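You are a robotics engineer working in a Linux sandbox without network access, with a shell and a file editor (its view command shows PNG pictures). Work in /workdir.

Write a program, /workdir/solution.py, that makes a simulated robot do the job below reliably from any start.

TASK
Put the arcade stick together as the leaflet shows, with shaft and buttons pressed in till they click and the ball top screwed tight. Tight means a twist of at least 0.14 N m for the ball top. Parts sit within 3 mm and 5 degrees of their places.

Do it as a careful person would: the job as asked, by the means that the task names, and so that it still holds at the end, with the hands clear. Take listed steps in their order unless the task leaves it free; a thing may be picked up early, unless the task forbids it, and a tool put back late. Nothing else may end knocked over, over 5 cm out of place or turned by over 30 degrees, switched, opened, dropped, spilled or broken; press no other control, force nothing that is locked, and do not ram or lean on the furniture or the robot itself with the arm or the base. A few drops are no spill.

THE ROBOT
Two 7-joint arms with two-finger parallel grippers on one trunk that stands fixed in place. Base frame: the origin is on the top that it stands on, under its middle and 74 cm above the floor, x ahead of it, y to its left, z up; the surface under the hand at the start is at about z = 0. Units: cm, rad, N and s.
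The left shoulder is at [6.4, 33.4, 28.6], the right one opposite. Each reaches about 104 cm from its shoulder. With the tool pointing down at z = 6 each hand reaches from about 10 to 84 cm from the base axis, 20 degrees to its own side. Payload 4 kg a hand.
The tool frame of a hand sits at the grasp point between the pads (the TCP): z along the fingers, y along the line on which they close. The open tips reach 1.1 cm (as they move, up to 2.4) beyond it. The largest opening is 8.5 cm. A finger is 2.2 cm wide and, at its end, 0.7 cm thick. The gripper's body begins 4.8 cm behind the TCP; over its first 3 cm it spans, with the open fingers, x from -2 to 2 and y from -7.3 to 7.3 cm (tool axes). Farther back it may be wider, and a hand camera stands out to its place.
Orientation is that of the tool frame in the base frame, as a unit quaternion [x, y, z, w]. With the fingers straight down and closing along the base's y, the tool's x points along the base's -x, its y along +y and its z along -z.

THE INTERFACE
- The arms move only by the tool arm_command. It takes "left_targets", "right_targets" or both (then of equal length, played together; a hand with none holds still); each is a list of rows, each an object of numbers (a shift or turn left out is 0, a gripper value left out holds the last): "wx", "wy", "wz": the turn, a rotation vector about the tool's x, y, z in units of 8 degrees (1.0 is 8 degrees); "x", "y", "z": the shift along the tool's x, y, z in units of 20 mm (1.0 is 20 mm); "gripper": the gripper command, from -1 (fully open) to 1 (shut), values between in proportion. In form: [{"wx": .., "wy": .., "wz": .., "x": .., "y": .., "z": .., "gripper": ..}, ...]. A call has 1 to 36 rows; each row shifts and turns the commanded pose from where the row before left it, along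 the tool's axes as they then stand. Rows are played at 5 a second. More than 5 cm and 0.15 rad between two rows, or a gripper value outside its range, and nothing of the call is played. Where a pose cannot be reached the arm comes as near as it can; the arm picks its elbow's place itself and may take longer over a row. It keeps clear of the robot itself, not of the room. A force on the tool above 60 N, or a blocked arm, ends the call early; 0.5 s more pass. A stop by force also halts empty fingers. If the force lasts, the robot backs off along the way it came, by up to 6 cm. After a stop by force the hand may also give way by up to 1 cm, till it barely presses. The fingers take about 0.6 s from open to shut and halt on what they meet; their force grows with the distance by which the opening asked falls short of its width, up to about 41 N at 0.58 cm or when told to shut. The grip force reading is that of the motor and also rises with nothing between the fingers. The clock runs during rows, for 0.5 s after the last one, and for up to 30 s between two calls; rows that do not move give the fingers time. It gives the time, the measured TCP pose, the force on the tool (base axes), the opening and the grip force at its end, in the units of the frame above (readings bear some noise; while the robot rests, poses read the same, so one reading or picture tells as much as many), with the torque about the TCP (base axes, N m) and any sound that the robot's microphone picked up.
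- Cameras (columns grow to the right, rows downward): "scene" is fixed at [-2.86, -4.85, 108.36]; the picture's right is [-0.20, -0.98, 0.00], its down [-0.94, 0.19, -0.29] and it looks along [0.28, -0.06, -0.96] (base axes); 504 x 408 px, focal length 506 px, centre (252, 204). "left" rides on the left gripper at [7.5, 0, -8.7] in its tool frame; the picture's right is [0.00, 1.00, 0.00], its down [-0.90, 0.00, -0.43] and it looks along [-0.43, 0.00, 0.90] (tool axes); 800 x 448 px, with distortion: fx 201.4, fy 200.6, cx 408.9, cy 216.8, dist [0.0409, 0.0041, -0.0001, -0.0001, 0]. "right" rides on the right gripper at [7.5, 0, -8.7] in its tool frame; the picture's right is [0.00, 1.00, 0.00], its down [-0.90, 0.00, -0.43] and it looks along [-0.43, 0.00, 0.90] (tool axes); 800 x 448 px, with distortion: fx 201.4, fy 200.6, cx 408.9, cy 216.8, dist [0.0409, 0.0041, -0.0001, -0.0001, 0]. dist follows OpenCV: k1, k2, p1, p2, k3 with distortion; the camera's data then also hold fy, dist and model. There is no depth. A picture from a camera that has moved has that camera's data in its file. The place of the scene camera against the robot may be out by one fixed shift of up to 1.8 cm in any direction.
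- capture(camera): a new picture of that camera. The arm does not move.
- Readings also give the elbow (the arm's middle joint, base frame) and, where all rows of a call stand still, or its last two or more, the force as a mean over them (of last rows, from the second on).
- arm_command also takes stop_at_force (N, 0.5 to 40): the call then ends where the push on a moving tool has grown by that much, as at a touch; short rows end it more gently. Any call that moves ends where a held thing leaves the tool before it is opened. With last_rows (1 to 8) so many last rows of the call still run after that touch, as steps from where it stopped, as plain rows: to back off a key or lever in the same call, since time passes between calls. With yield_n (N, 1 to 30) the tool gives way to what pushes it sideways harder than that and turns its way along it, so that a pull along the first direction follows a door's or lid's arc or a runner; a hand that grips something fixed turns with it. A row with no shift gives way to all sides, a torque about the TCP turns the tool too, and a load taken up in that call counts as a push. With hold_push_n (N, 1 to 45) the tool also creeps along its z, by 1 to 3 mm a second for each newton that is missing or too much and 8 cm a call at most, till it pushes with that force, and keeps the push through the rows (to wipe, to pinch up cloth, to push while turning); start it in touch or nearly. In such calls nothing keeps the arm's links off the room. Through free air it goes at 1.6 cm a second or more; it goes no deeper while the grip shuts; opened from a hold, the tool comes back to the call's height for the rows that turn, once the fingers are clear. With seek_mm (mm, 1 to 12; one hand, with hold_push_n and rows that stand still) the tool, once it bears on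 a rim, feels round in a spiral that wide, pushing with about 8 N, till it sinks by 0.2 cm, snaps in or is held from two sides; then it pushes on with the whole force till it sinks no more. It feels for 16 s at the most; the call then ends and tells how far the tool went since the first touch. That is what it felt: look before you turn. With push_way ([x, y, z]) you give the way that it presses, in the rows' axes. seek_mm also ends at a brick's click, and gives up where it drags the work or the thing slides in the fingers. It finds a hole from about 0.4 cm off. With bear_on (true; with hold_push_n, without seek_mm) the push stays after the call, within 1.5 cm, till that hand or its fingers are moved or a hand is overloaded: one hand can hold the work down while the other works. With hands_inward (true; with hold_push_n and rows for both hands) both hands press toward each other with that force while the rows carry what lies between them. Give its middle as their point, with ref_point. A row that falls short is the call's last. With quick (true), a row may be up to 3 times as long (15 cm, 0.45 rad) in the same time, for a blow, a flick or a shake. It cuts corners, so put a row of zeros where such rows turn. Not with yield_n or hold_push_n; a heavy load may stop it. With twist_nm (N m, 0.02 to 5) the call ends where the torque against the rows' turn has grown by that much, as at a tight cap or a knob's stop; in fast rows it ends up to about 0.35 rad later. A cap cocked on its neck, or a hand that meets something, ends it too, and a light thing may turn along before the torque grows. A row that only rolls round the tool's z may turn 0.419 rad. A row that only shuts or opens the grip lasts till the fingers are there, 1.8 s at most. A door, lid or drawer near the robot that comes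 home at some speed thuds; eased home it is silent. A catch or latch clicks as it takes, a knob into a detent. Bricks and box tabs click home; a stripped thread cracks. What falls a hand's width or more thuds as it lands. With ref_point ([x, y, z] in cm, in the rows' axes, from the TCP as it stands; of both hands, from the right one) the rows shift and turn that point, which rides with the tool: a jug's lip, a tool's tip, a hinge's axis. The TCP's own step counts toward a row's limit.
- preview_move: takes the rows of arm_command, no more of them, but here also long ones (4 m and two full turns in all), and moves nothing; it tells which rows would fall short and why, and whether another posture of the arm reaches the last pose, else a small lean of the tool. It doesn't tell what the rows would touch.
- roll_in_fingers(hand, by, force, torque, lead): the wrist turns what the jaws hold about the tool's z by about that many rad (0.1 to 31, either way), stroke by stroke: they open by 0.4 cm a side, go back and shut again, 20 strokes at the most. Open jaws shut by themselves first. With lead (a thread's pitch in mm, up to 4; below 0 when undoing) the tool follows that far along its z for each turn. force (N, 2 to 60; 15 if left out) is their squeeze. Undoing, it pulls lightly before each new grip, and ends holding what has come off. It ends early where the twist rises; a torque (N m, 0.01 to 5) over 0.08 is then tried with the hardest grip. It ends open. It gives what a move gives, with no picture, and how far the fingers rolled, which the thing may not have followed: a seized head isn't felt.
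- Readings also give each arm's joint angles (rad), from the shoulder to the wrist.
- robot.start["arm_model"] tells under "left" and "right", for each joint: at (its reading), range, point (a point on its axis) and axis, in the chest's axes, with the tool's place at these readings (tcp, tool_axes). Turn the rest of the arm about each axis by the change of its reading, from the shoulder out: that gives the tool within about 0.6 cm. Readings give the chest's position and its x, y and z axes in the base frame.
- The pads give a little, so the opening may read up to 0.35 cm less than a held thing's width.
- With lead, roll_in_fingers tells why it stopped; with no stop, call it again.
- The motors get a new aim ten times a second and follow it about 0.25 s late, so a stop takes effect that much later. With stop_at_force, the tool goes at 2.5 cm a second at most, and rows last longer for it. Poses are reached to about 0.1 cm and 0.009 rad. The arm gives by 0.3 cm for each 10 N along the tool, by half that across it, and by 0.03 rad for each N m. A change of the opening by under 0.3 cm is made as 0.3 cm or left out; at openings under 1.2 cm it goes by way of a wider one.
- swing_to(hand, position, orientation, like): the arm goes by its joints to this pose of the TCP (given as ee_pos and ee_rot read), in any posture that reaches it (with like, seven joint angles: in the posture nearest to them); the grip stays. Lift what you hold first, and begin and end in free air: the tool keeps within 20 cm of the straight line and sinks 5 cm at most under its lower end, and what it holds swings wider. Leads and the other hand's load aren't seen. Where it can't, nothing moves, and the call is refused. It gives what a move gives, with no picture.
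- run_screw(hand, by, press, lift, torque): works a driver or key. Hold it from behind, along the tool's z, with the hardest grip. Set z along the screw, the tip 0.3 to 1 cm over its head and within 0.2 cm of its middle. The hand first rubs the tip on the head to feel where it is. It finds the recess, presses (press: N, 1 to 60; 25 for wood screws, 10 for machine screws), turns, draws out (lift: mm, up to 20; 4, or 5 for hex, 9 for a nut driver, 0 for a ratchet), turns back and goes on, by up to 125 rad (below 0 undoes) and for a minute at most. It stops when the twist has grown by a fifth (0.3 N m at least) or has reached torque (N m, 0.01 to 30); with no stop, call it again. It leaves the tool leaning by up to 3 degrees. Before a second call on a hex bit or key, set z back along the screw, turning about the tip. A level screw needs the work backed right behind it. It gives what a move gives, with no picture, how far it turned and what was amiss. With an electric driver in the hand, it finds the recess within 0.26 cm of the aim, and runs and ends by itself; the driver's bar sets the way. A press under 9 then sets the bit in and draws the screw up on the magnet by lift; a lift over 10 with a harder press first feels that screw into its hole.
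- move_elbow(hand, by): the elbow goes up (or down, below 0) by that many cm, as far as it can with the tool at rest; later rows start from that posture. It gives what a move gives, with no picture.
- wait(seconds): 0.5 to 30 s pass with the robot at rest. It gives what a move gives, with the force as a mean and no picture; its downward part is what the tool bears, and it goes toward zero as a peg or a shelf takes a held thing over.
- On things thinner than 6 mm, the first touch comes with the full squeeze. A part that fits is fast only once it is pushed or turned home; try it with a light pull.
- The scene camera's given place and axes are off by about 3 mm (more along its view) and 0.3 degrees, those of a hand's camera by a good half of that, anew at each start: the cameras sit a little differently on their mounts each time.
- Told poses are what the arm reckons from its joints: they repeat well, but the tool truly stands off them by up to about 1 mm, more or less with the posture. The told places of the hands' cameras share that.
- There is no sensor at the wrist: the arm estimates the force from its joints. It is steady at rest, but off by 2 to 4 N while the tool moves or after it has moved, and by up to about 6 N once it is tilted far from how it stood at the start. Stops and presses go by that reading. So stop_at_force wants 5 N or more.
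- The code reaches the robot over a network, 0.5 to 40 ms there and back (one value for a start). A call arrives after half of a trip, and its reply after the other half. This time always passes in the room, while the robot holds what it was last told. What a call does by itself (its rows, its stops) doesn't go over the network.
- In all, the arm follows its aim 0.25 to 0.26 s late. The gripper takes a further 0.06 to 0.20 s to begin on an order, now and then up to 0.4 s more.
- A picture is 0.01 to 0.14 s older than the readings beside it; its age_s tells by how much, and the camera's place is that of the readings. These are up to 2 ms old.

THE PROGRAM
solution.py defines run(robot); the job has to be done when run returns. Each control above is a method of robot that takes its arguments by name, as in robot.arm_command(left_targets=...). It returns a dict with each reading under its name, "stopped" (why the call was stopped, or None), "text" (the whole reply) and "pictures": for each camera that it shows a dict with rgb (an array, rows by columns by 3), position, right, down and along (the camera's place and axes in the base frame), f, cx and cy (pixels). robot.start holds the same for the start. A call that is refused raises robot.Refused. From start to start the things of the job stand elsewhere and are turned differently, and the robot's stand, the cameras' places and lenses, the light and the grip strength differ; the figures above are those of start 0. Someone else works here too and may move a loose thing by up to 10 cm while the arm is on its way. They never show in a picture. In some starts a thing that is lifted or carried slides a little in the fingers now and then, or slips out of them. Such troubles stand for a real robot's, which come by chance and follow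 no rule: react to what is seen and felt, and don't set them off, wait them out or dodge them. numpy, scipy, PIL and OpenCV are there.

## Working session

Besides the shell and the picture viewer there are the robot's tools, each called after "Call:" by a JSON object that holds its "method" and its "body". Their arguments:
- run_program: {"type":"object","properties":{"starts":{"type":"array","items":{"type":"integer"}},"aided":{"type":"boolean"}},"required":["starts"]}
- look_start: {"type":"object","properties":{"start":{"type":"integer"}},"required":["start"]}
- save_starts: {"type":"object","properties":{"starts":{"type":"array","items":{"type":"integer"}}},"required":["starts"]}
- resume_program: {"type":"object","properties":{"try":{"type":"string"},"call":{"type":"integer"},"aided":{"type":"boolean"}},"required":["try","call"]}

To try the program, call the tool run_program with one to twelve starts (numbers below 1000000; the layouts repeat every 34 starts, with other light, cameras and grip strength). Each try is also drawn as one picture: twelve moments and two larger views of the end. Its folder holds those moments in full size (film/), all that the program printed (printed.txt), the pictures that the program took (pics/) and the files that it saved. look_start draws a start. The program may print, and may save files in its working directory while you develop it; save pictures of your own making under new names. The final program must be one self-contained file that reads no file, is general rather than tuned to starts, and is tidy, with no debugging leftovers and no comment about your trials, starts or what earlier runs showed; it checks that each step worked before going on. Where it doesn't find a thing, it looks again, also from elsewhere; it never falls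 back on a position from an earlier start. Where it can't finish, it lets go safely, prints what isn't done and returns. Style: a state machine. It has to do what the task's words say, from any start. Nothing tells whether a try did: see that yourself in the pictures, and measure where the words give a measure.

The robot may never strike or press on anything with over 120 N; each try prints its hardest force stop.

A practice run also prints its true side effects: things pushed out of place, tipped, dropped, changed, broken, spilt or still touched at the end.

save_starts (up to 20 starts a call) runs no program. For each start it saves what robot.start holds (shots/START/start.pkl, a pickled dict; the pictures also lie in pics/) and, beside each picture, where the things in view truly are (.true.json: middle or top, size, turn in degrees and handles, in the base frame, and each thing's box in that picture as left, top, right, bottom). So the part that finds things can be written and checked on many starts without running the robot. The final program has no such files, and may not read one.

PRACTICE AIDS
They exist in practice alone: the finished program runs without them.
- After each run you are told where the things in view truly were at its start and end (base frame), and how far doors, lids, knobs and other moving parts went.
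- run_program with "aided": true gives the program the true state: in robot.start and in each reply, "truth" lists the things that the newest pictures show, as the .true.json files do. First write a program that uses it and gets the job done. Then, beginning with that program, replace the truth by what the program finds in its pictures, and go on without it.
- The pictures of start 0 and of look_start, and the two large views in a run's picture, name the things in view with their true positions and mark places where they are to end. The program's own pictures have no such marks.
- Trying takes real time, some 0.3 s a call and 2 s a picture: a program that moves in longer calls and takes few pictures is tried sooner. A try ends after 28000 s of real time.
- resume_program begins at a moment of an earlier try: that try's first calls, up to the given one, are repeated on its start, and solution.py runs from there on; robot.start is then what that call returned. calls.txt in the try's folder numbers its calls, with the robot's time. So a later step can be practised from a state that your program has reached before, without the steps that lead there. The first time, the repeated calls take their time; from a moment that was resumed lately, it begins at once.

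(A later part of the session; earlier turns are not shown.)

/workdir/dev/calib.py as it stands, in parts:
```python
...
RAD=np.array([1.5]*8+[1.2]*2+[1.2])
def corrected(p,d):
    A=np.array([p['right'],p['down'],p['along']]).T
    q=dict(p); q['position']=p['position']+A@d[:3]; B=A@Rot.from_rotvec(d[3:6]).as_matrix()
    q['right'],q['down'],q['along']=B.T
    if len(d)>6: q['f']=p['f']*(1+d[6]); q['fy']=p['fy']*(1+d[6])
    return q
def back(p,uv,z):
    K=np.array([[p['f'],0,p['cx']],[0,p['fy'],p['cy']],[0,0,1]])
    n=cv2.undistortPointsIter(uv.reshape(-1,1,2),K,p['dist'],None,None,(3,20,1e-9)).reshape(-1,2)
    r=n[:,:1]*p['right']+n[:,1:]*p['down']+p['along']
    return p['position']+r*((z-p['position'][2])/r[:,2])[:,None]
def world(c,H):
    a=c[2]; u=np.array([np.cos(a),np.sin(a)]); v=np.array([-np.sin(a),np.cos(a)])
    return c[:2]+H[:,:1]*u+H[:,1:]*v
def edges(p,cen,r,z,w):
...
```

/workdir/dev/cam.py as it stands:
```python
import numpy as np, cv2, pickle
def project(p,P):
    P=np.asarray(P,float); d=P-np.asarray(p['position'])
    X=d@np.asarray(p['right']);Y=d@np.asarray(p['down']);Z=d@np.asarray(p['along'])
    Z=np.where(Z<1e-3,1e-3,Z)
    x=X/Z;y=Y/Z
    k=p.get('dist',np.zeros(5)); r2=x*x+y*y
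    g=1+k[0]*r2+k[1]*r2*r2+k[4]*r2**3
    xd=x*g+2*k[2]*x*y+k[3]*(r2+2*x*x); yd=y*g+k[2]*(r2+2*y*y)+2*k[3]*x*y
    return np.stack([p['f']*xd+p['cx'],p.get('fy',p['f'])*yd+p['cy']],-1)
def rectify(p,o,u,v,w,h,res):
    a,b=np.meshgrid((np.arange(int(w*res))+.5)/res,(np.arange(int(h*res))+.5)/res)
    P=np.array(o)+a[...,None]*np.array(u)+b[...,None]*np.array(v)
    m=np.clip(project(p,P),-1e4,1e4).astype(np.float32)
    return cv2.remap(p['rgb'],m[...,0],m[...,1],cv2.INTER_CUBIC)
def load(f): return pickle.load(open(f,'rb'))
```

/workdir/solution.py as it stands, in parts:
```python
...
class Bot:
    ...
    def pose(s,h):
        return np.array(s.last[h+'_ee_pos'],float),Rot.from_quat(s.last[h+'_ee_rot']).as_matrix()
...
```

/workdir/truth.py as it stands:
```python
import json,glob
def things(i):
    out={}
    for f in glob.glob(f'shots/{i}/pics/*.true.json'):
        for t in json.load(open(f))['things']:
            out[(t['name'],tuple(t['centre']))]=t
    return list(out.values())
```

View /workdir/m.png

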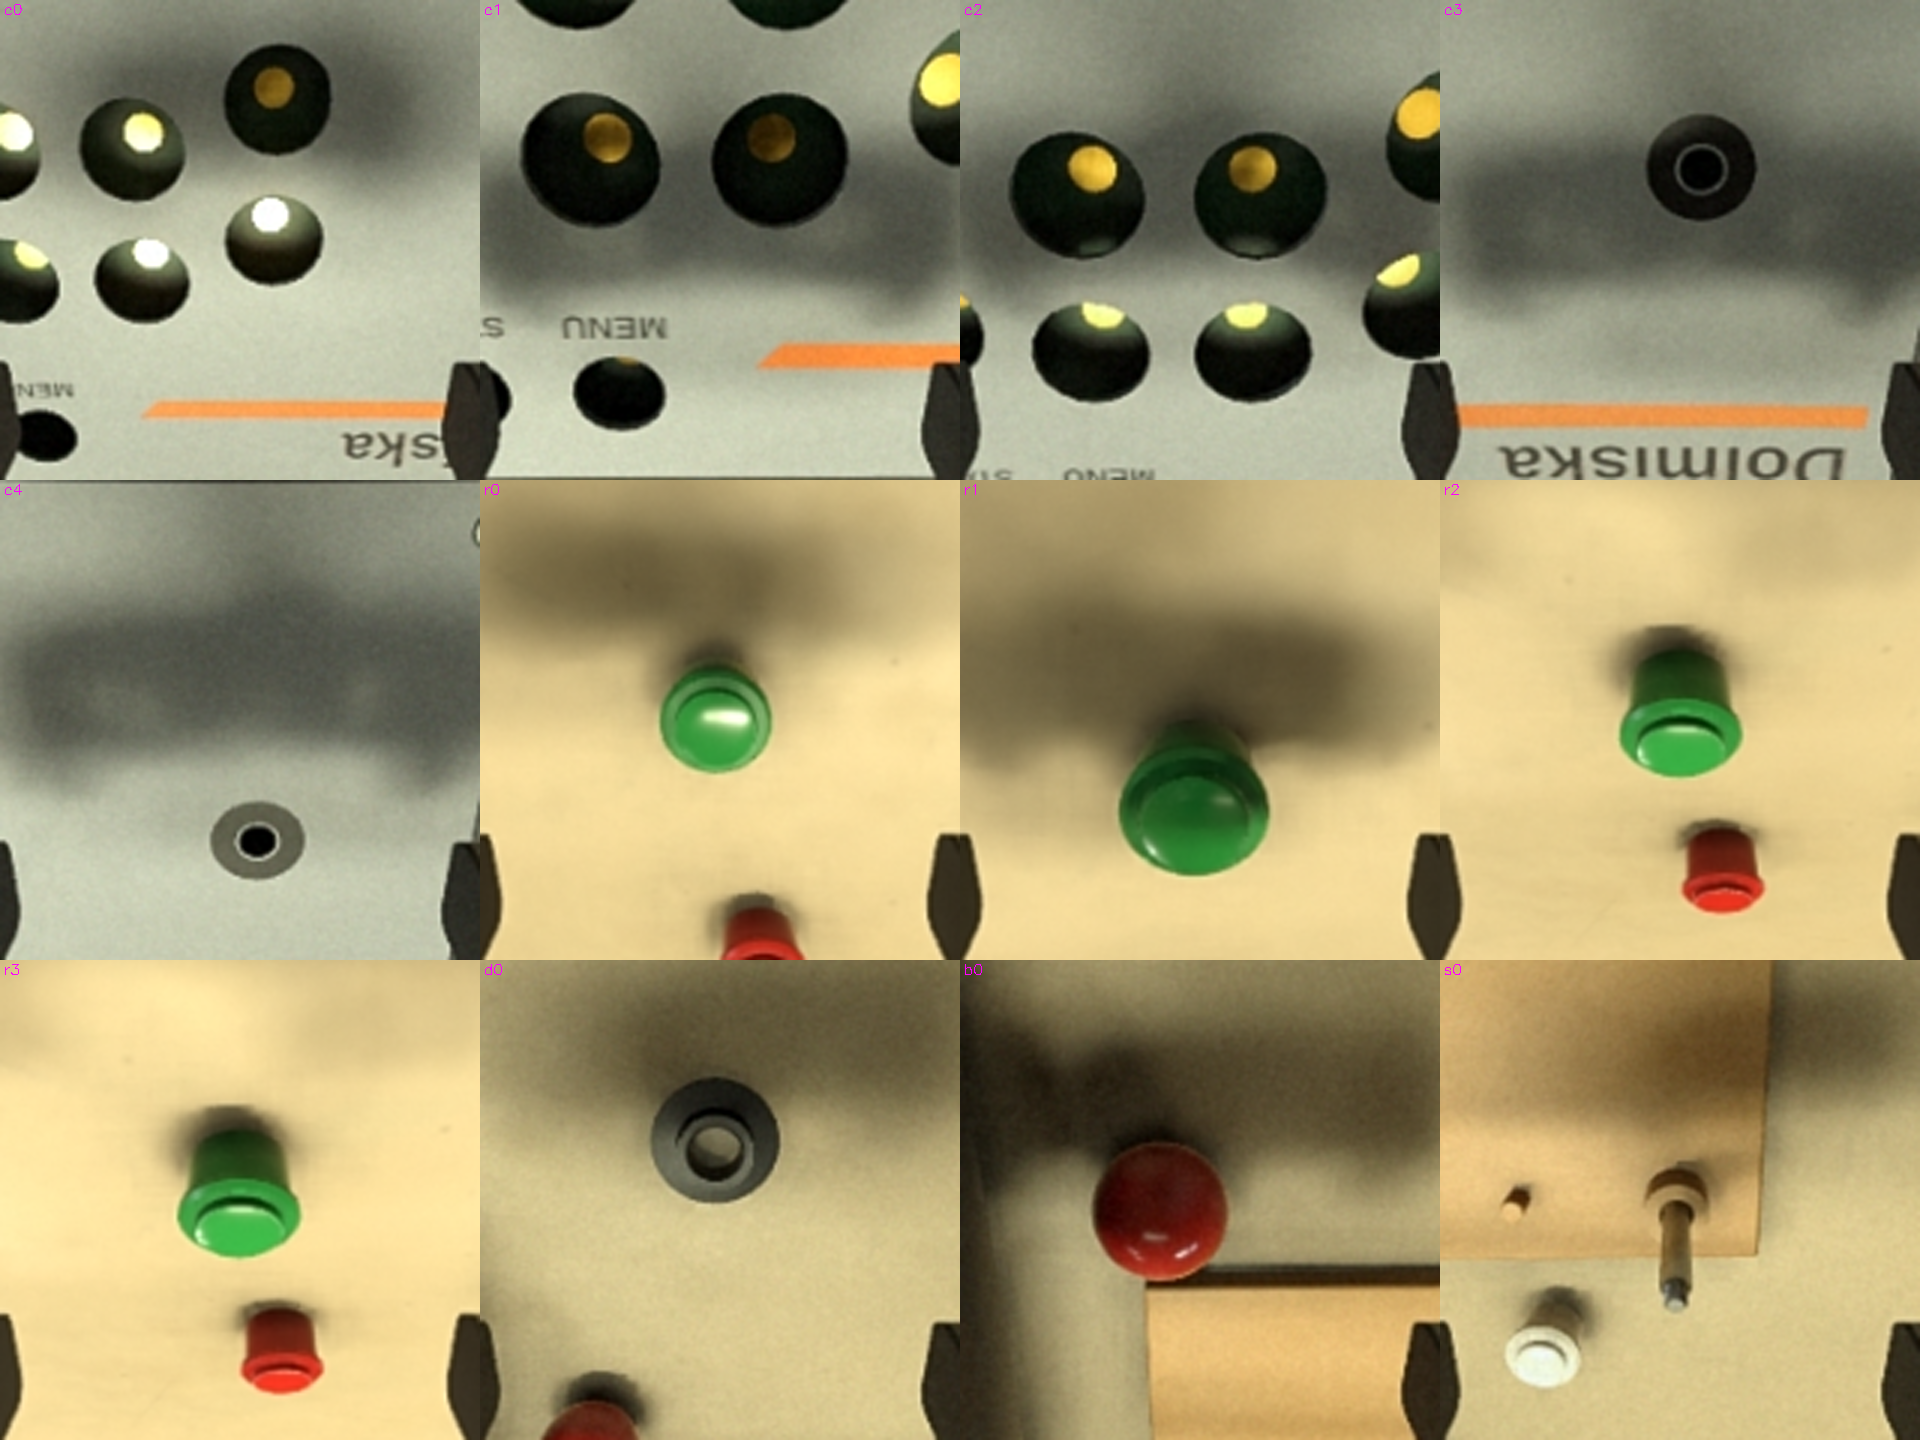

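```bash
cd /workdir; cat > dev/crop.py <<'E'
import sys; sys.path.insert(0,'/workdir/dev')
from cam import *
import glob
def crop(p,P,half=30,sc=4):
    uv=project(p,np.array(P,float))
    if not(5<uv[0]<795 and 5<uv[1]<330): return None
    im=cv2.getRectSubPix(np.ascontiguousarray(p['rgb'][:,:,::-1]),(2*half,2*half),(float(uv[0]),float(uv[1])))
    return cv2.resize(im,None,fx=sc,fy=sc,interpolation=cv2.INTER_CUBIC)
def sheet(ims,cols,f='/workdir/m.png'):
    ims=[i for i in ims if i is not None]
    while len(ims)%cols: ims.append(ims[0]*0)
    cv2.imwrite(f,np.vstack([np.hstack(ims[r:r+cols]) for r in range(0,len(ims),cols)]))
if __name__=='__main__':
    ims=[]
    for r,P,ns in((17,(15.4,9.3,1.4),'L1 L3 R3 R1'),(13,(27.9,38.7,1.7),'L0 L1 L2 L3'),(23,(33.5,36,.7),'L0 L1 L2 L3')):
        for n in ns.split():
            i=crop(load(f'/workdir/runs/014_start{r}/{n}.pkl'),P,35,5)
            ims.append(i if i is not None else np.zeros((350,350,3),np.uint8))
    sheet(ims,4)
E
python dev/crop.py
```

```text
(no output)
```

View /workdir/m.png

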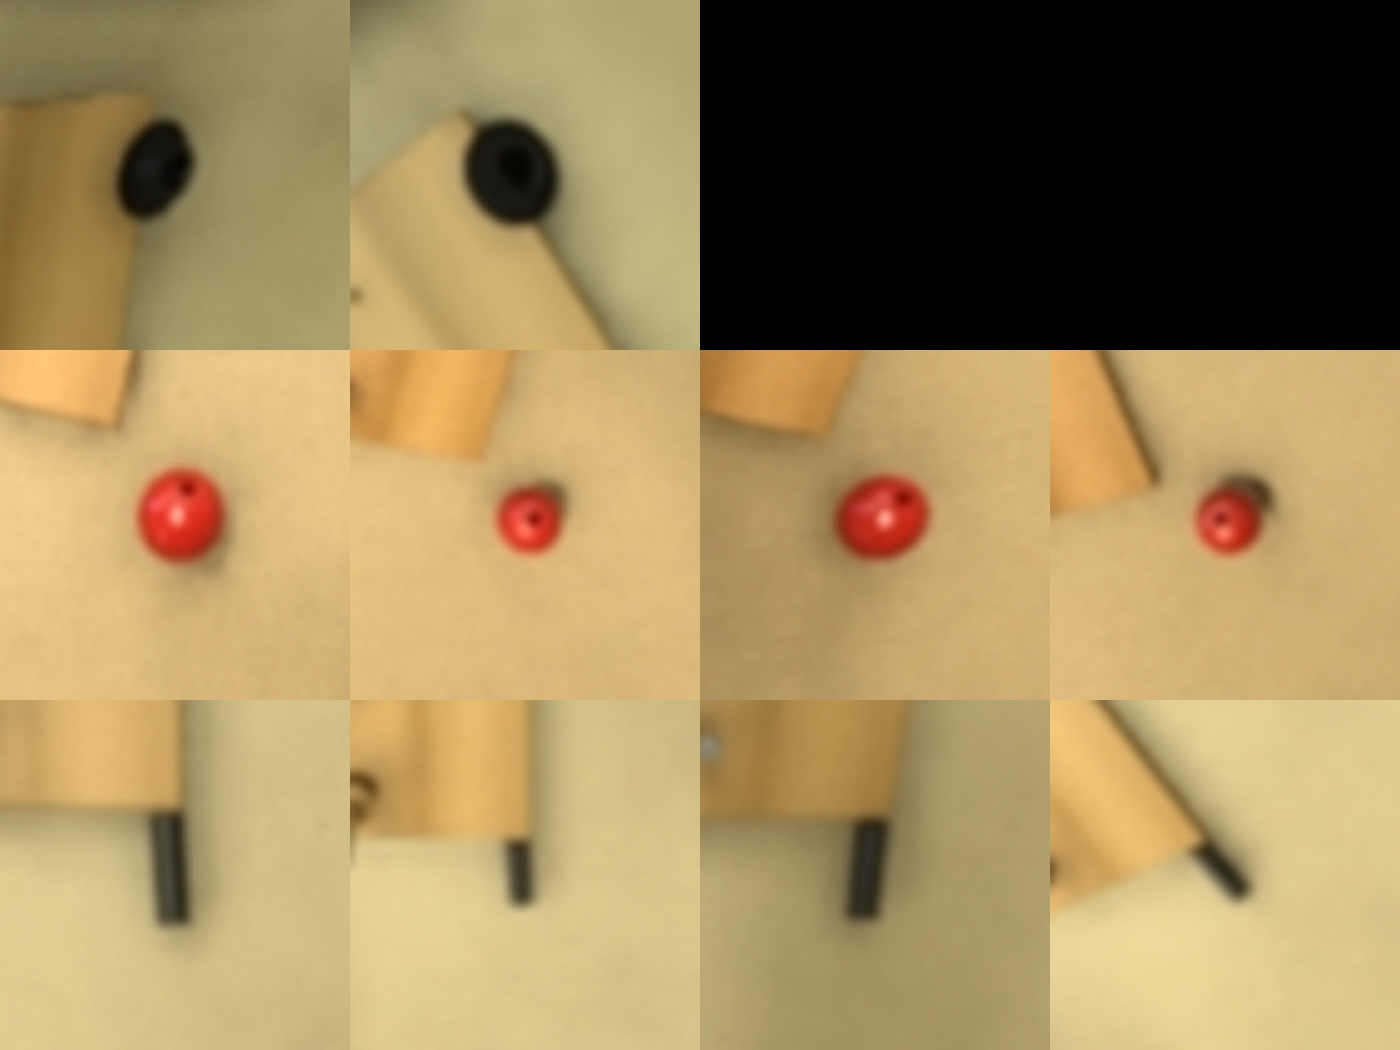

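```bash
cd /workdir; cat > dev/rectcase.py <<'E'
import sys; sys.path.insert(0,'/workdir/dev')
from calib import *
import calib
def fit(pics,c0):
    x=np.r_[np.zeros(6),c0,0,0]
    for w in(.6,.35,.3):
        obs=[]
        for j,p in enumerate(pics):
            q=corrected(p,x[:6]); W=world(x[6:9],H)
            E=[(i,edges(q,W[i],RAD[i],5.8,w)) for i in range(10)]; E=[e for e in E if e[1] is not None]
            obs.append((np.concatenate([[i]*36 for i,e in E]),np.concatenate([e for i,e in E])))
        def res(x):
            W=world(x[6:9],H); out=[]
            for p,(ii,uv) in zip(pics,obs):
                P=back(corrected(p,x[:6]),uv,5.8)[:,:2]-W[ii]
                out.append((np.linalg.norm(P,axis=1)-RAD[ii]-x[9])/.03)
            return np.r_[np.concatenate(out),x[:3]/.2,x[3:6]/.004]
        x=least_squares(res,x,loss='soft_l1').x
    return x
if __name__=='__main__':
    pics=[load(f'/workdir/runs/008_start0/left{k}.pkl') for k in range(9)]
    x=fit(pics,[33.5,-3.6,-np.pi/2]); print(x)
    a=x[8]; u=np.array([np.cos(a),np.sin(a),0]); v=np.array([-np.sin(a),np.cos(a),0]); c=np.r_[x[6:8],5.8]
    S=[]
    for p in pics:
        q=corrected(p,x[:6]); r=q['rgb'].astype(np.float32).copy(); r[243:]=np.nan; q['rgb']=r
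        im=rectify(q,c-16*u+11*v,u,-v,32,22,50); im[im==0]=np.nan; S.append(im)
    M=np.nanmedian(S,0); M=np.nan_to_num(M).clip(0,255).astype(np.uint8)
    np.save('/workdir/dev/case.npy',M)
    M=M[:,:,::-1].copy()
    for k in range(-16,17): cv2.line(M,((k+16)*50,0),((k+16)*50,12),(255,0,255)); cv2.putText(M,str(k),((k+16)*50,25),0,.4,(255,0,255))
    for k in range(-11,12): cv2.line(M,(0,(11-k)*50),(12,(11-k)*50),(255,0,255)); cv2.putText(M,str(k),(12,(11-k)*50),0,.4,(255,0,255))
    cv2.imwrite('/workdir/m.png',M)
    g=M.astype(float).min(2)
    def prof(vals,coord):
        d=np.gradient(gaussian_filter1d(vals,1.5)); 
        print([(round(float(coord[i]),2),int(d[i])) for i in range(1,len(d)-1) if abs(d[i])>2.5 and abs(d[i])>=abs(d[i-1]) and abs(d[i])>abs(d[i+1])])
    U=(np.arange(1600)+.5)/50-16; V=11-(np.arange(1100)+.5)/50
    prof(g[:,(np.abs(U+1.5)<.4)].mean(1),V); prof(g[:,(np.abs(U+13)<.2)].mean(1),V); prof(g[:,(np.abs(U+9.2)<.1)].mean(1),V)
    prof(g[np.abs(V+7.5)<.4].mean(0),U); prof(g[np.abs(V+1.2)<.1].mean(0),U); prof(g[np.abs(V-6.1)<.1].mean(0),U)
E
python dev/rectcase.py
```

```text
[ 8.45975559e-02 -1.25389710e-01  1.96680546e-02 -5.76039116e-04
  2.96235238e-03  1.33210898e-03  3.35606953e+01 -3.58827701e+00
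 -1.57159246e+00 -1.12243539e-02  0.00000000e+00]
[(10.13, 3), (9.93, -12), (9.65, 13), (5.99, -7), (5.25, 7), (0.65, -16), (-2.25, 7), (-3.55, -12), (-6.47, 9), (-9.61, -12), (-9.81, -3), (-9.97, 9)]
[(10.61, -5), (10.53, 5), (9.95, -10), (9.63, 18), (8.25, -7), (8.11, -9), (7.91, 5), (6.87, -5), (6.65, 14), (6.07, -5), (5.95, -5), (5.21, 8), (-9.61, -12), (-9.81, -4), (-9.99, 15)]
[(9.95, -13), (9.63, 15), (7.77, -12), (7.59, 12), (5.99, -7), (5.21, 8), (0.01, -14), (-0.59, 7), (-0.75, -21), (-1.65, 17), (-1.79, -11), (-2.39, 13), (-9.63, -8), (-9.79, -4), (-9.99, 10)]
[(-14.95, -12), (-14.79, 4), (-14.63, 12), (14.61, -18), (14.91, 14)]
[(-14.97, -8), (-14.81, 7), (-14.65, 15), (-10.41, -14), (-9.91, 3), (-9.81, 7), (-9.67, -17), (-8.89, 3), (-8.75, 16), (-8.61, -6), (-8.01, 15), (-2.63, -14), (-1.61, -2), (-1.07, 4), (-0.91, -5), (-0.01, -4), (0.21, 8), (0.29, 9), (3.79, 3), (10.07, -7), (10.31, 2), (12.13, 12), (14.59, -14), (14.79, -3), (14.91, 14)]
[(-15.73, -8), (-15.61, 10), (-14.99, -10), (-14.81, 6), (-14.65, 14), (-13.79, -3), (5.81, -10), (6.63, -3), (6.83, 2), (6.93, -6), (7.77, 16), (9.81, -12), (10.11, -6), (10.19, 7), (10.35, -5), (11.75, 19), (14.61, -24), (14.69, 4), (14.79, -3), (14.93, 13), (15.05, 3)]
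```

View /workdir/m.png

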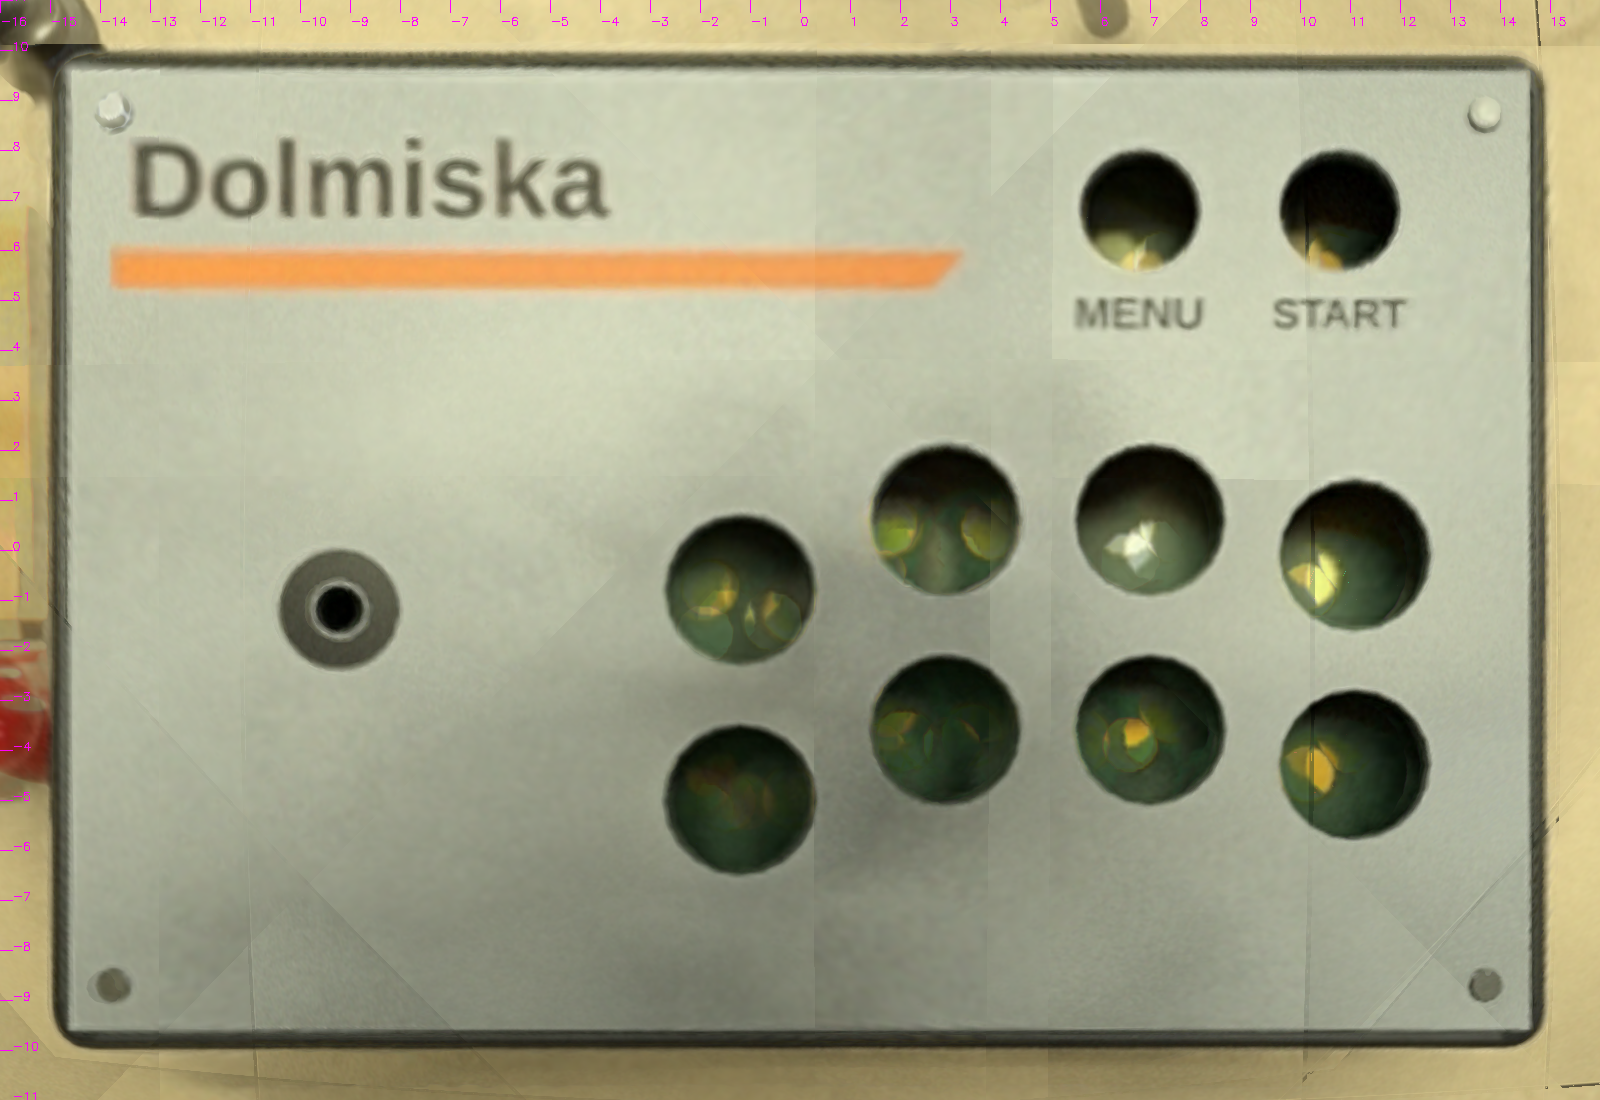

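```bash
cd /workdir; cat > dev/rectleaf.py <<'E'
import sys; sys.path.insert(0,'/workdir/dev'); sys.path.insert(0,'/workdir')
from cam import *
from truth import things
from crop import sheet
ims=[]
for r in(1,7,17,22):
    t=[t for t in things(r) if t['name']=='leaflet'][0]; a=np.radians(t['yaw'])
    u=np.array([np.cos(a),np.sin(a),0]); v=np.array([-np.sin(a),np.cos(a),0]); c=np.r_[t['centre'][:2],0]-9.65*v
    w=np.sin(np.radians(27))*v+np.cos(np.radians(27))*np.array([0,0,1])
    for n in('L1','R1','L3','R3'):
        p=load(f'runs/014_start{r}/{n}.pkl')
        im=rectify(p,c-25*u+34*w,u,-w,50,38,9)[:,:,::-1].copy()
        for x in(4*9,46*9):
            for y in(int(4.3*9),34*9): cv2.circle(im,(x,y),3,(255,0,255),1)
        ims.append(im)
sheet(ims,4)
E
python dev/rectleaf.py
```

```text
(no output)
```

View /workdir/m.png

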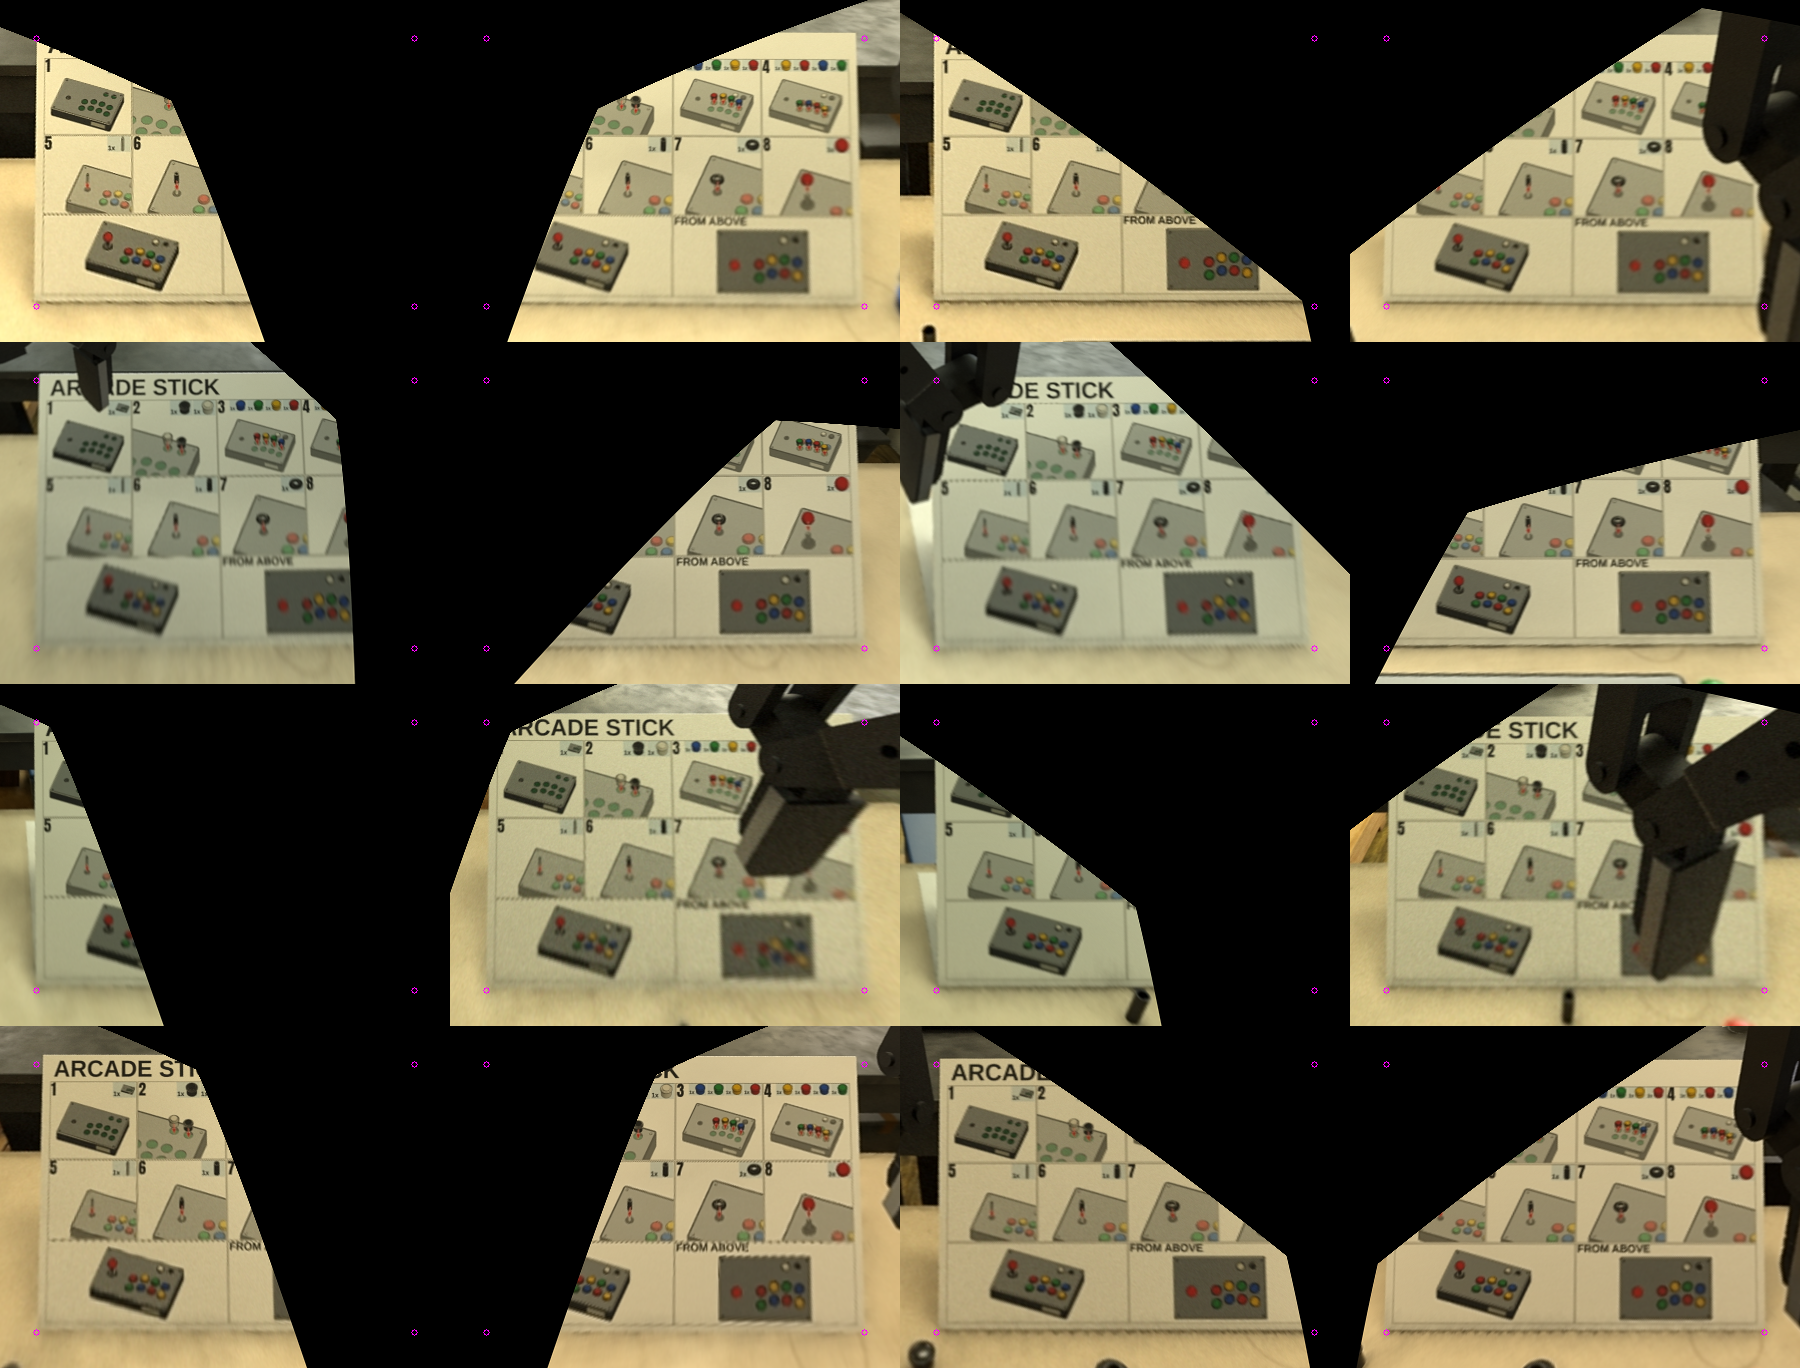

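```bash
cd /workdir; cat > dev/rectleaf.py <<'E'
import sys; sys.path.insert(0,'/workdir/dev'); sys.path.insert(0,'/workdir')
from cam import *
from truth import things
from scipy.optimize import minimize
D=[]
for r in(1,2,4,13,14,19,22,23,24,31):
    t=[t for t in things(r) if t['name']=='leaflet'][0]
    for n in('L1','R1','L3','R3'):
        p=load(f'runs/014_start{r}/{n}.pkl'); g=np.log(p['rgb'].astype(np.float32)+10); g[243:]=np.nan; g[:2]=np.nan; g[:,:2]=np.nan; g[:,-2:]=np.nan; p['rgb']=g; D.append((t,p))
def stack(dv,lean,res,m):
    S=[]
    for t,p in D:
        a=np.radians(t['yaw'])
        u=np.array([np.cos(a),np.sin(a),0]); v=np.array([-np.sin(a),np.cos(a),0]); c=np.r_[t['centre'][:2],0]-dv*v
        w=np.sin(np.radians(lean))*v+np.cos(np.radians(lean))*np.array([0,0,1])
        im=rectify(p,c-(21+m)*u+(30+m)*w,u,-w,42+2*m,30+2*m,res); im[im==0]=np.nan
        S.append(im-np.nanpercentile(im,80,axis=(0,1)))
    return np.array(S)
import warnings; warnings.simplefilter('ignore')
f=lambda x: np.nanmean(np.nanvar(stack(x[0],x[1],2,-1),axis=0))
r=minimize(f,[9.2,27],method='Nelder-Mead',options=dict(xatol=.02,initial_simplex=[[9.2,27],[8.8,27],[9.2,26]])); print(r.x)
M=np.nan_to_num(np.exp(np.nanmedian(stack(*r.x,25,2),0))*220).clip(0,255).astype(np.uint8)[:,:,::-1].copy()
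for k in range(-22,23,2): cv2.line(M,((k+23)*25,0),((k+23)*25,12),(255,0,255)); cv2.putText(M,str(k),((k+23)*25,25),0,.4,(255,0,255))
for k in range(0,31,2): cv2.line(M,(0,(32-k)*25),(12,(32-k)*25),(255,0,255)); cv2.putText(M,str(k),(12,(32-k)*25),0,.4,(255,0,255))
cv2.imwrite('m.png',M)
E
python dev/rectleaf.py
```

```text
[ 9.86849929 30.05837637]
```

View /workdir/m.png

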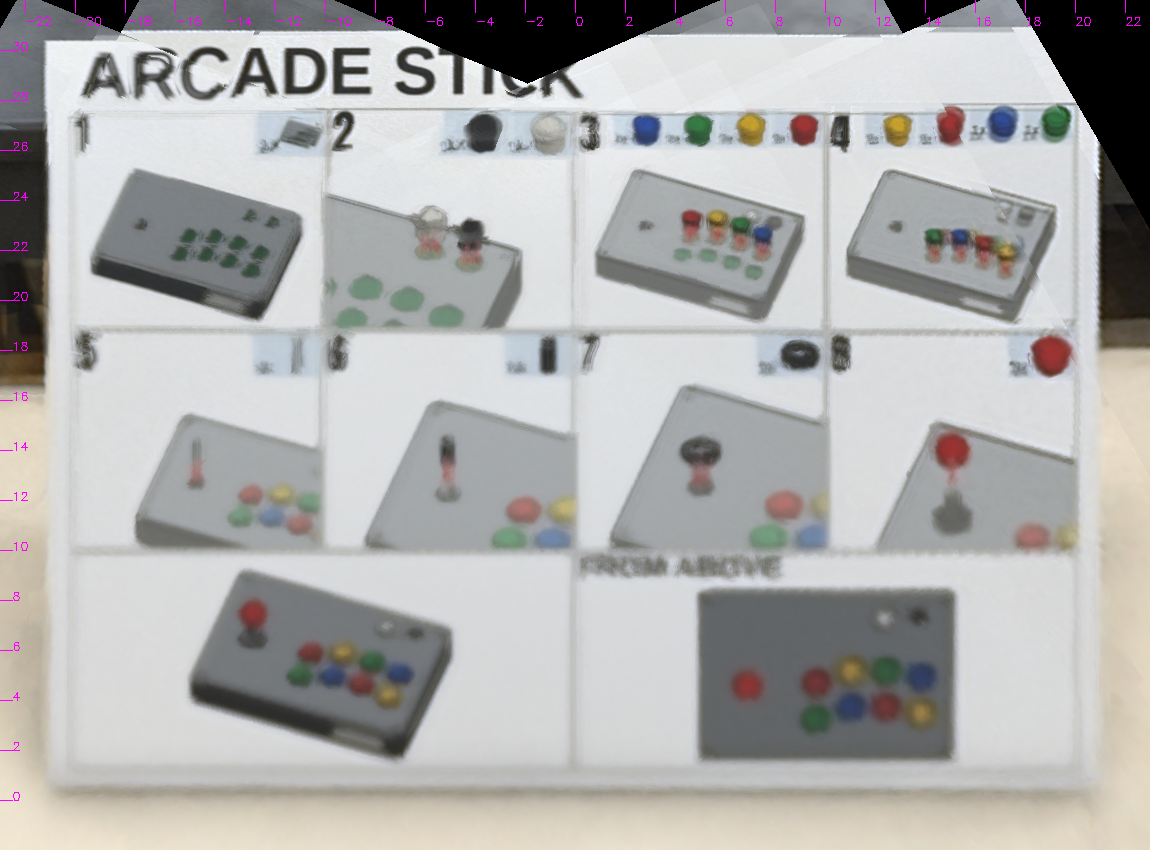

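```bash
mkdir -p /workdir/src; cd /workdir
cat > src/10_head.py <<'E'
"""Puts the arcade stick together as its leaflet shows.

The file runs from what is known to what is done: the job and its parts, the
hand cameras, finding things in pictures, planning grips and paths, driving an
arm, and last the state machine. Units are cm, rad and N, in the base frame.
"""
from collections import namedtuple
from dataclasses import dataclass

import cv2
import numpy as np
from scipy.optimize import least_squares
from scipy.spatial.transform import Rotation

# ------------------------------------------------------------------ geometry

UP = np.array([0.0, 0.0, 1.0])
Pose = namedtuple("Pose", "p R")


def unit(v):
    return v / np.maximum(np.linalg.norm(v, axis=-1, keepdims=True), 1e-9)


def wrap(angle):
    return (angle + np.pi) % (2 * np.pi) - np.pi


def angle_between(a, b):
    return float(np.arccos(np.clip(np.dot(a, b), -1, 1)))


def turn(vector):
    return Rotation.from_rotvec(vector).as_matrix()


def tool_axes(yaw, pitch=0.0):
    """Fingers down and closing level; a positive pitch raises the camera."""
    c, s, cp, sp = np.cos(yaw), np.sin(yaw), np.cos(pitch), np.sin(pitch)
    return np.array([[-c * cp, -s, -c * sp], [-s * cp, c, -s * sp], [sp, 0, -cp]])


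def yaw_pitch(R):
    return np.arctan2(-R[0, 1], R[1, 1]), np.arctan2(R[2, 0], -R[2, 2])


def raised(pose, height):
    return Pose(pose.p + height * UP, pose.R)


def grid(*axes):
    """All combinations of the given coordinates, one point to a row."""
    return np.stack(np.meshgrid(*axes, indexing="ij"), -1).reshape(-1, len(axes)).astype(float)


def span(low, high, step):
    return np.linspace(low, high, int(np.ceil(abs(high - low) / step - 1e-9)) + 1)


def block(xs, ys, zs, step=1.5):
    """Points that fill a box."""
    return grid(span(*xs, step), span(*ys, step), span(*zs, step))


def circle(radius, count):
    a = np.arange(count) * 2 * np.pi / count
    return radius * np.c_[np.cos(a), np.sin(a), np.zeros(count)]


class Frame(namedtuple("Frame", "x y yaw")):
    """Where a flat-standing thing is: its own x runs right, its y to the back."""

    @property
    def R(self):
        c, s = np.cos(self.yaw), np.sin(self.yaw)
        return np.array([[c, -s, 0], [s, c, 0], [0, 0, 1]])

    def world(self, points):
        return np.asarray(points, float) @ self.R.T + (self.x, self.y, 0)

    def local(self, points):
        return (np.asarray(points, float) - (self.x, self.y, 0)) @ self.R


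E
cat > src/20_job.py <<'E'
# ----------------------------------------------------- the job and its parts


@dataclass(frozen=True)
class Shape:
    """A round part, measured from the middle of its foot along its axis."""
    name: str
    profile: tuple      # outline from foot to top, as (radius, height)
    bore: float         # radius of the hole right through it
    grip: float         # height at which the pads take it
    width: float        # its width there
    bite: float         # how far the tips reach past that height
    floor: float        # the tips stay above this height of the part
    slant: float        # most degrees between fingers and axis while fitting

    @property
    def height(self):
        return self.profile[-1][1]

    @property
    def radius(self):
        return max(r for r, _ in self.profile)


LARGE = Shape("large button", ((1.3, 0), (1.47, .2), (1.47, 2.05), (1.7, 2.05), (1.7, 2.3),
                               (1.25, 2.35), (1.25, 2.7), (0.9, 2.8)),
              0, 2.2, 3.4, 0.6, 0, 16)
SMALL = Shape("small button", ((1.0, 0), (1.17, .2), (1.17, 2.05), (1.4, 2.05), (1.4, 2.3),
                               (0.95, 2.35), (0.95, 2.7), (0.7, 2.8)),
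              0, 2.2, 2.8, 0.6, 0, 16)
SHAFT = Shape("shaft", ((.33, 0), (.45, .2), (.45, 6.2), (.3, 6.2), (.3, 6.9)),
              0, 5.3, 0.9, 1.1, 0, 36)
SLEEVE = Shape("sleeve", ((.7, 0), (.7, 3.8)), 0.5, 3.0, 1.4, 0.9, 0, 16)
COLLAR = Shape("dust collar", ((1.85, 0), (1.85, .15), (1.05, .3), (1.05, 1.1)),
               0.74, 0.9, 2.1, 0.45, 0.3, 1)
BALL = Shape("ball top", tuple((1.75 * np.sin(a), 1.65 - 1.75 * np.cos(a))
                               for a in np.linspace(0.34, np.pi, 12)),
             0, 1.65, 3.5, 0.8, 0, 1)
SHAPES_OF_COLOUR = {"red": (LARGE, BALL), "yellow": (LARGE,), "green": (LARGE,), "blue": (LARGE,),
                    "white": (SMALL, SHAFT), "black": (SMALL, SLEEVE, COLLAR, SHAFT)}

PANEL = 5.8                 # height of the case's panel
LEVER = (-9.2, -1.2)        # the shaft's socket on the panel

# The leaflet's steps in their order: what goes where, and how high its foot ends.
Step = namedtuple("Step", "shape colour place foot")
STEPS = (
    Step(SMALL, "white", (6.8, 6.8), 3.8), Step(SMALL, "black", (10.8, 6.8), 3.8),
    Step(LARGE, "red", (-1.2, -0.8), 3.8), Step(LARGE, "yellow", (2.9, 0.6), 3.8),
    Step(LARGE, "green", (7.0, 0.6), 3.8), Step(LARGE, "blue", (11.1, -0.1), 3.8),
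    Step(LARGE, "green", (-1.2, -5.0), 3.8), Step(LARGE, "blue", (2.9, -3.6), 3.8),
    Step(LARGE, "red", (7.0, -3.6), 3.8), Step(LARGE, "yellow", (11.1, -4.3), 3.8),
    Step(SHAFT, None, LEVER, 3.65), Step(SLEEVE, "black", LEVER, PANEL),
    Step(COLLAR, "black", LEVER, PANEL), Step(BALL, "red", LEVER, 9.7))
HOLES = {step: 1.5 if step.shape is LARGE else 1.2 for step in STEPS if step.place != LEVER}

# The leaflet leans back on its stand. Its drawings, as (darkness, corners on the sheet).
LEAFLET_LEAN = np.radians(30)
LEAFLET_TOP = 26.5
LEAFLET_INK = (
    (1.0, ((4.9, 1.6), (15.1, 1.6), (15.1, 8.4), (4.9, 8.4))),
    (1.0, ((-15.4, 4.2), (-7.2, 1.7), (-5, 6.7), (-13.3, 9.2))),
    (1.0, ((-19.4, 21.3), (-12.6, 19.3), (-11, 23.3), (-17.7, 25.2))),
    (0.5, ((0.8, 21.3), (7.4, 19.3), (9.1, 23.3), (2.5, 25.2))),
    (0.5, ((10.8, 21.3), (17.4, 19.3), (19.1, 23.3), (12.5, 25.2))),
    (0.4, ((-10, 19), (-3, 19), (-2.2, 22), (-10, 24.2))),
    (0.4, ((-17.5, 10), (-10, 10), (-10, 14), (-15.5, 15.4))),
    (0.4, ((-8.4, 10), (0, 10), (0, 14.5), (-5.6, 16))),
    (0.4, ((1.3, 10), (10, 10), (10, 15), (4.4, 16.6))),
    (0.4, ((12, 10), (20, 10), (20, 13.5), (14.3, 15))))

# The wooden board that holds the shaft, with its holder and pegs as (x, y, radius, top).
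BOARD = (8.5, 5.5, 1.0)
HOLDER = (-5.5, 3.0, 0.95, 2.6)
PEGS = ()


@dataclass(eq=False)
class Part:
    """A loose part. Until it has been seen from close by, its shape is a guess."""
    shape: Shape
    colour: str
    foot: np.ndarray
    axis: np.ndarray
    score: float = 0.0
    sure: bool = False

    @property
    def middle(self):
        return self.foot + self.axis * self.shape.height / 2


def tip_reach(gap):
    """How far the fingertips reach past the TCP at an opening."""
    return 1.1 + 5.7 * (np.sqrt(1 - (gap / 11.4 - 0.105) ** 2) - 0.766)


def finger_blocks(gap):
    """The pads, and the links behind them, as convex sets of points in the tool frame."""
    tip, half = tip_reach(gap), gap / 2
    pad = np.r_[block((-1.1, 1.1), (half, half + 0.8), (tip - 1, tip), 1.1),
                block((-1.1, 1.1), (half, half + 1.2), (tip - 3.8, tip - 2.4), 1.3)]
    link = np.r_[block((-1.4, 1.4), (half, half + 3), (tip - 5.3, tip - 4.3)),
                 block((-2, 2), (1.2, max(6.4, half + 3.1)), (-7.8, -5.4))]
    return [pad, pad * (1, -1, 1)], [link, link * (1, -1, 1)]


PALM = block((-3.8, 3.8), (-3.8, 3.8), (-10.5, -7.5), 2)
HAND_BODY = np.r_[block((-2, 2), (-3, 3), (-7, -4.8)),
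                  block((-5.6, 6.5), (-2, 2), (-12.2, -8.3), 2),
                  block((6.5, 10), (-1.5, 1.5), (-12, -8), 1.8),
                  block((3.5, 8.3), (-4.5, 4.5), (-17, -14), 2.3),
                  np.concatenate([circle(4.2, 12) + z * UP for z in span(-31, -9, 2.5)])]

# The robot's own fixtures on the table.
ARM_BASES = ((6.0, 33.0), (6.0, -33.0))
ARM_BASE_RADIUS = 4.8
MAST_FOOT = np.r_[circle(5.3, 16), circle(5.3, 16) + 4.6 * UP]
MAST_BRACKET = block((-12, 6), (-3.1, 3.1), (0, 11.2), 3)
MAST_POLE = block((-9, 1.2), (-2.1, 2.1), (11, 45), 2)


E
cat > dev/truthlib.py <<'E'
import sys,pickle,glob,numpy as np
sys.path[:0]=['/workdir','/workdir/dev']
from truth import things
E
python - <<'E'
import sys; sys.path.insert(0,'/workdir/dev')
from cam import *
from crop import sheet
sys.path.insert(0,'/workdir')
from truth import things
ims=[]
for r in(1,2,4,13,14,17,19,22,23,24,31,7):
    t=[t for t in things(r) if 'shaft' in t['name'] and 'lever' in t['name']][0]; c=np.array(t['centre'])
    best=min(('L0','L1','L2','L3'),key=lambda n:abs(project(load(f'/workdir/runs/014_start{r}/{n}.pkl'),c-[3,5,3.5])-[409,110]).sum())
    p=load(f'/workdir/runs/014_start{r}/{best}.pkl')
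    im=rectify(p,[c[0]+8,c[1]+8,1],[0,-1,0],[-1,0,0],28,22,16)[:,:,::-1].copy(); cv2.circle(im,(128,128),3,(255,0,255)); cv2.putText(im,str(r),(5,15),0,.5,(255,0,255)); ims.append(im)
sheet(ims,4)
E
```

```text
(no output)
```

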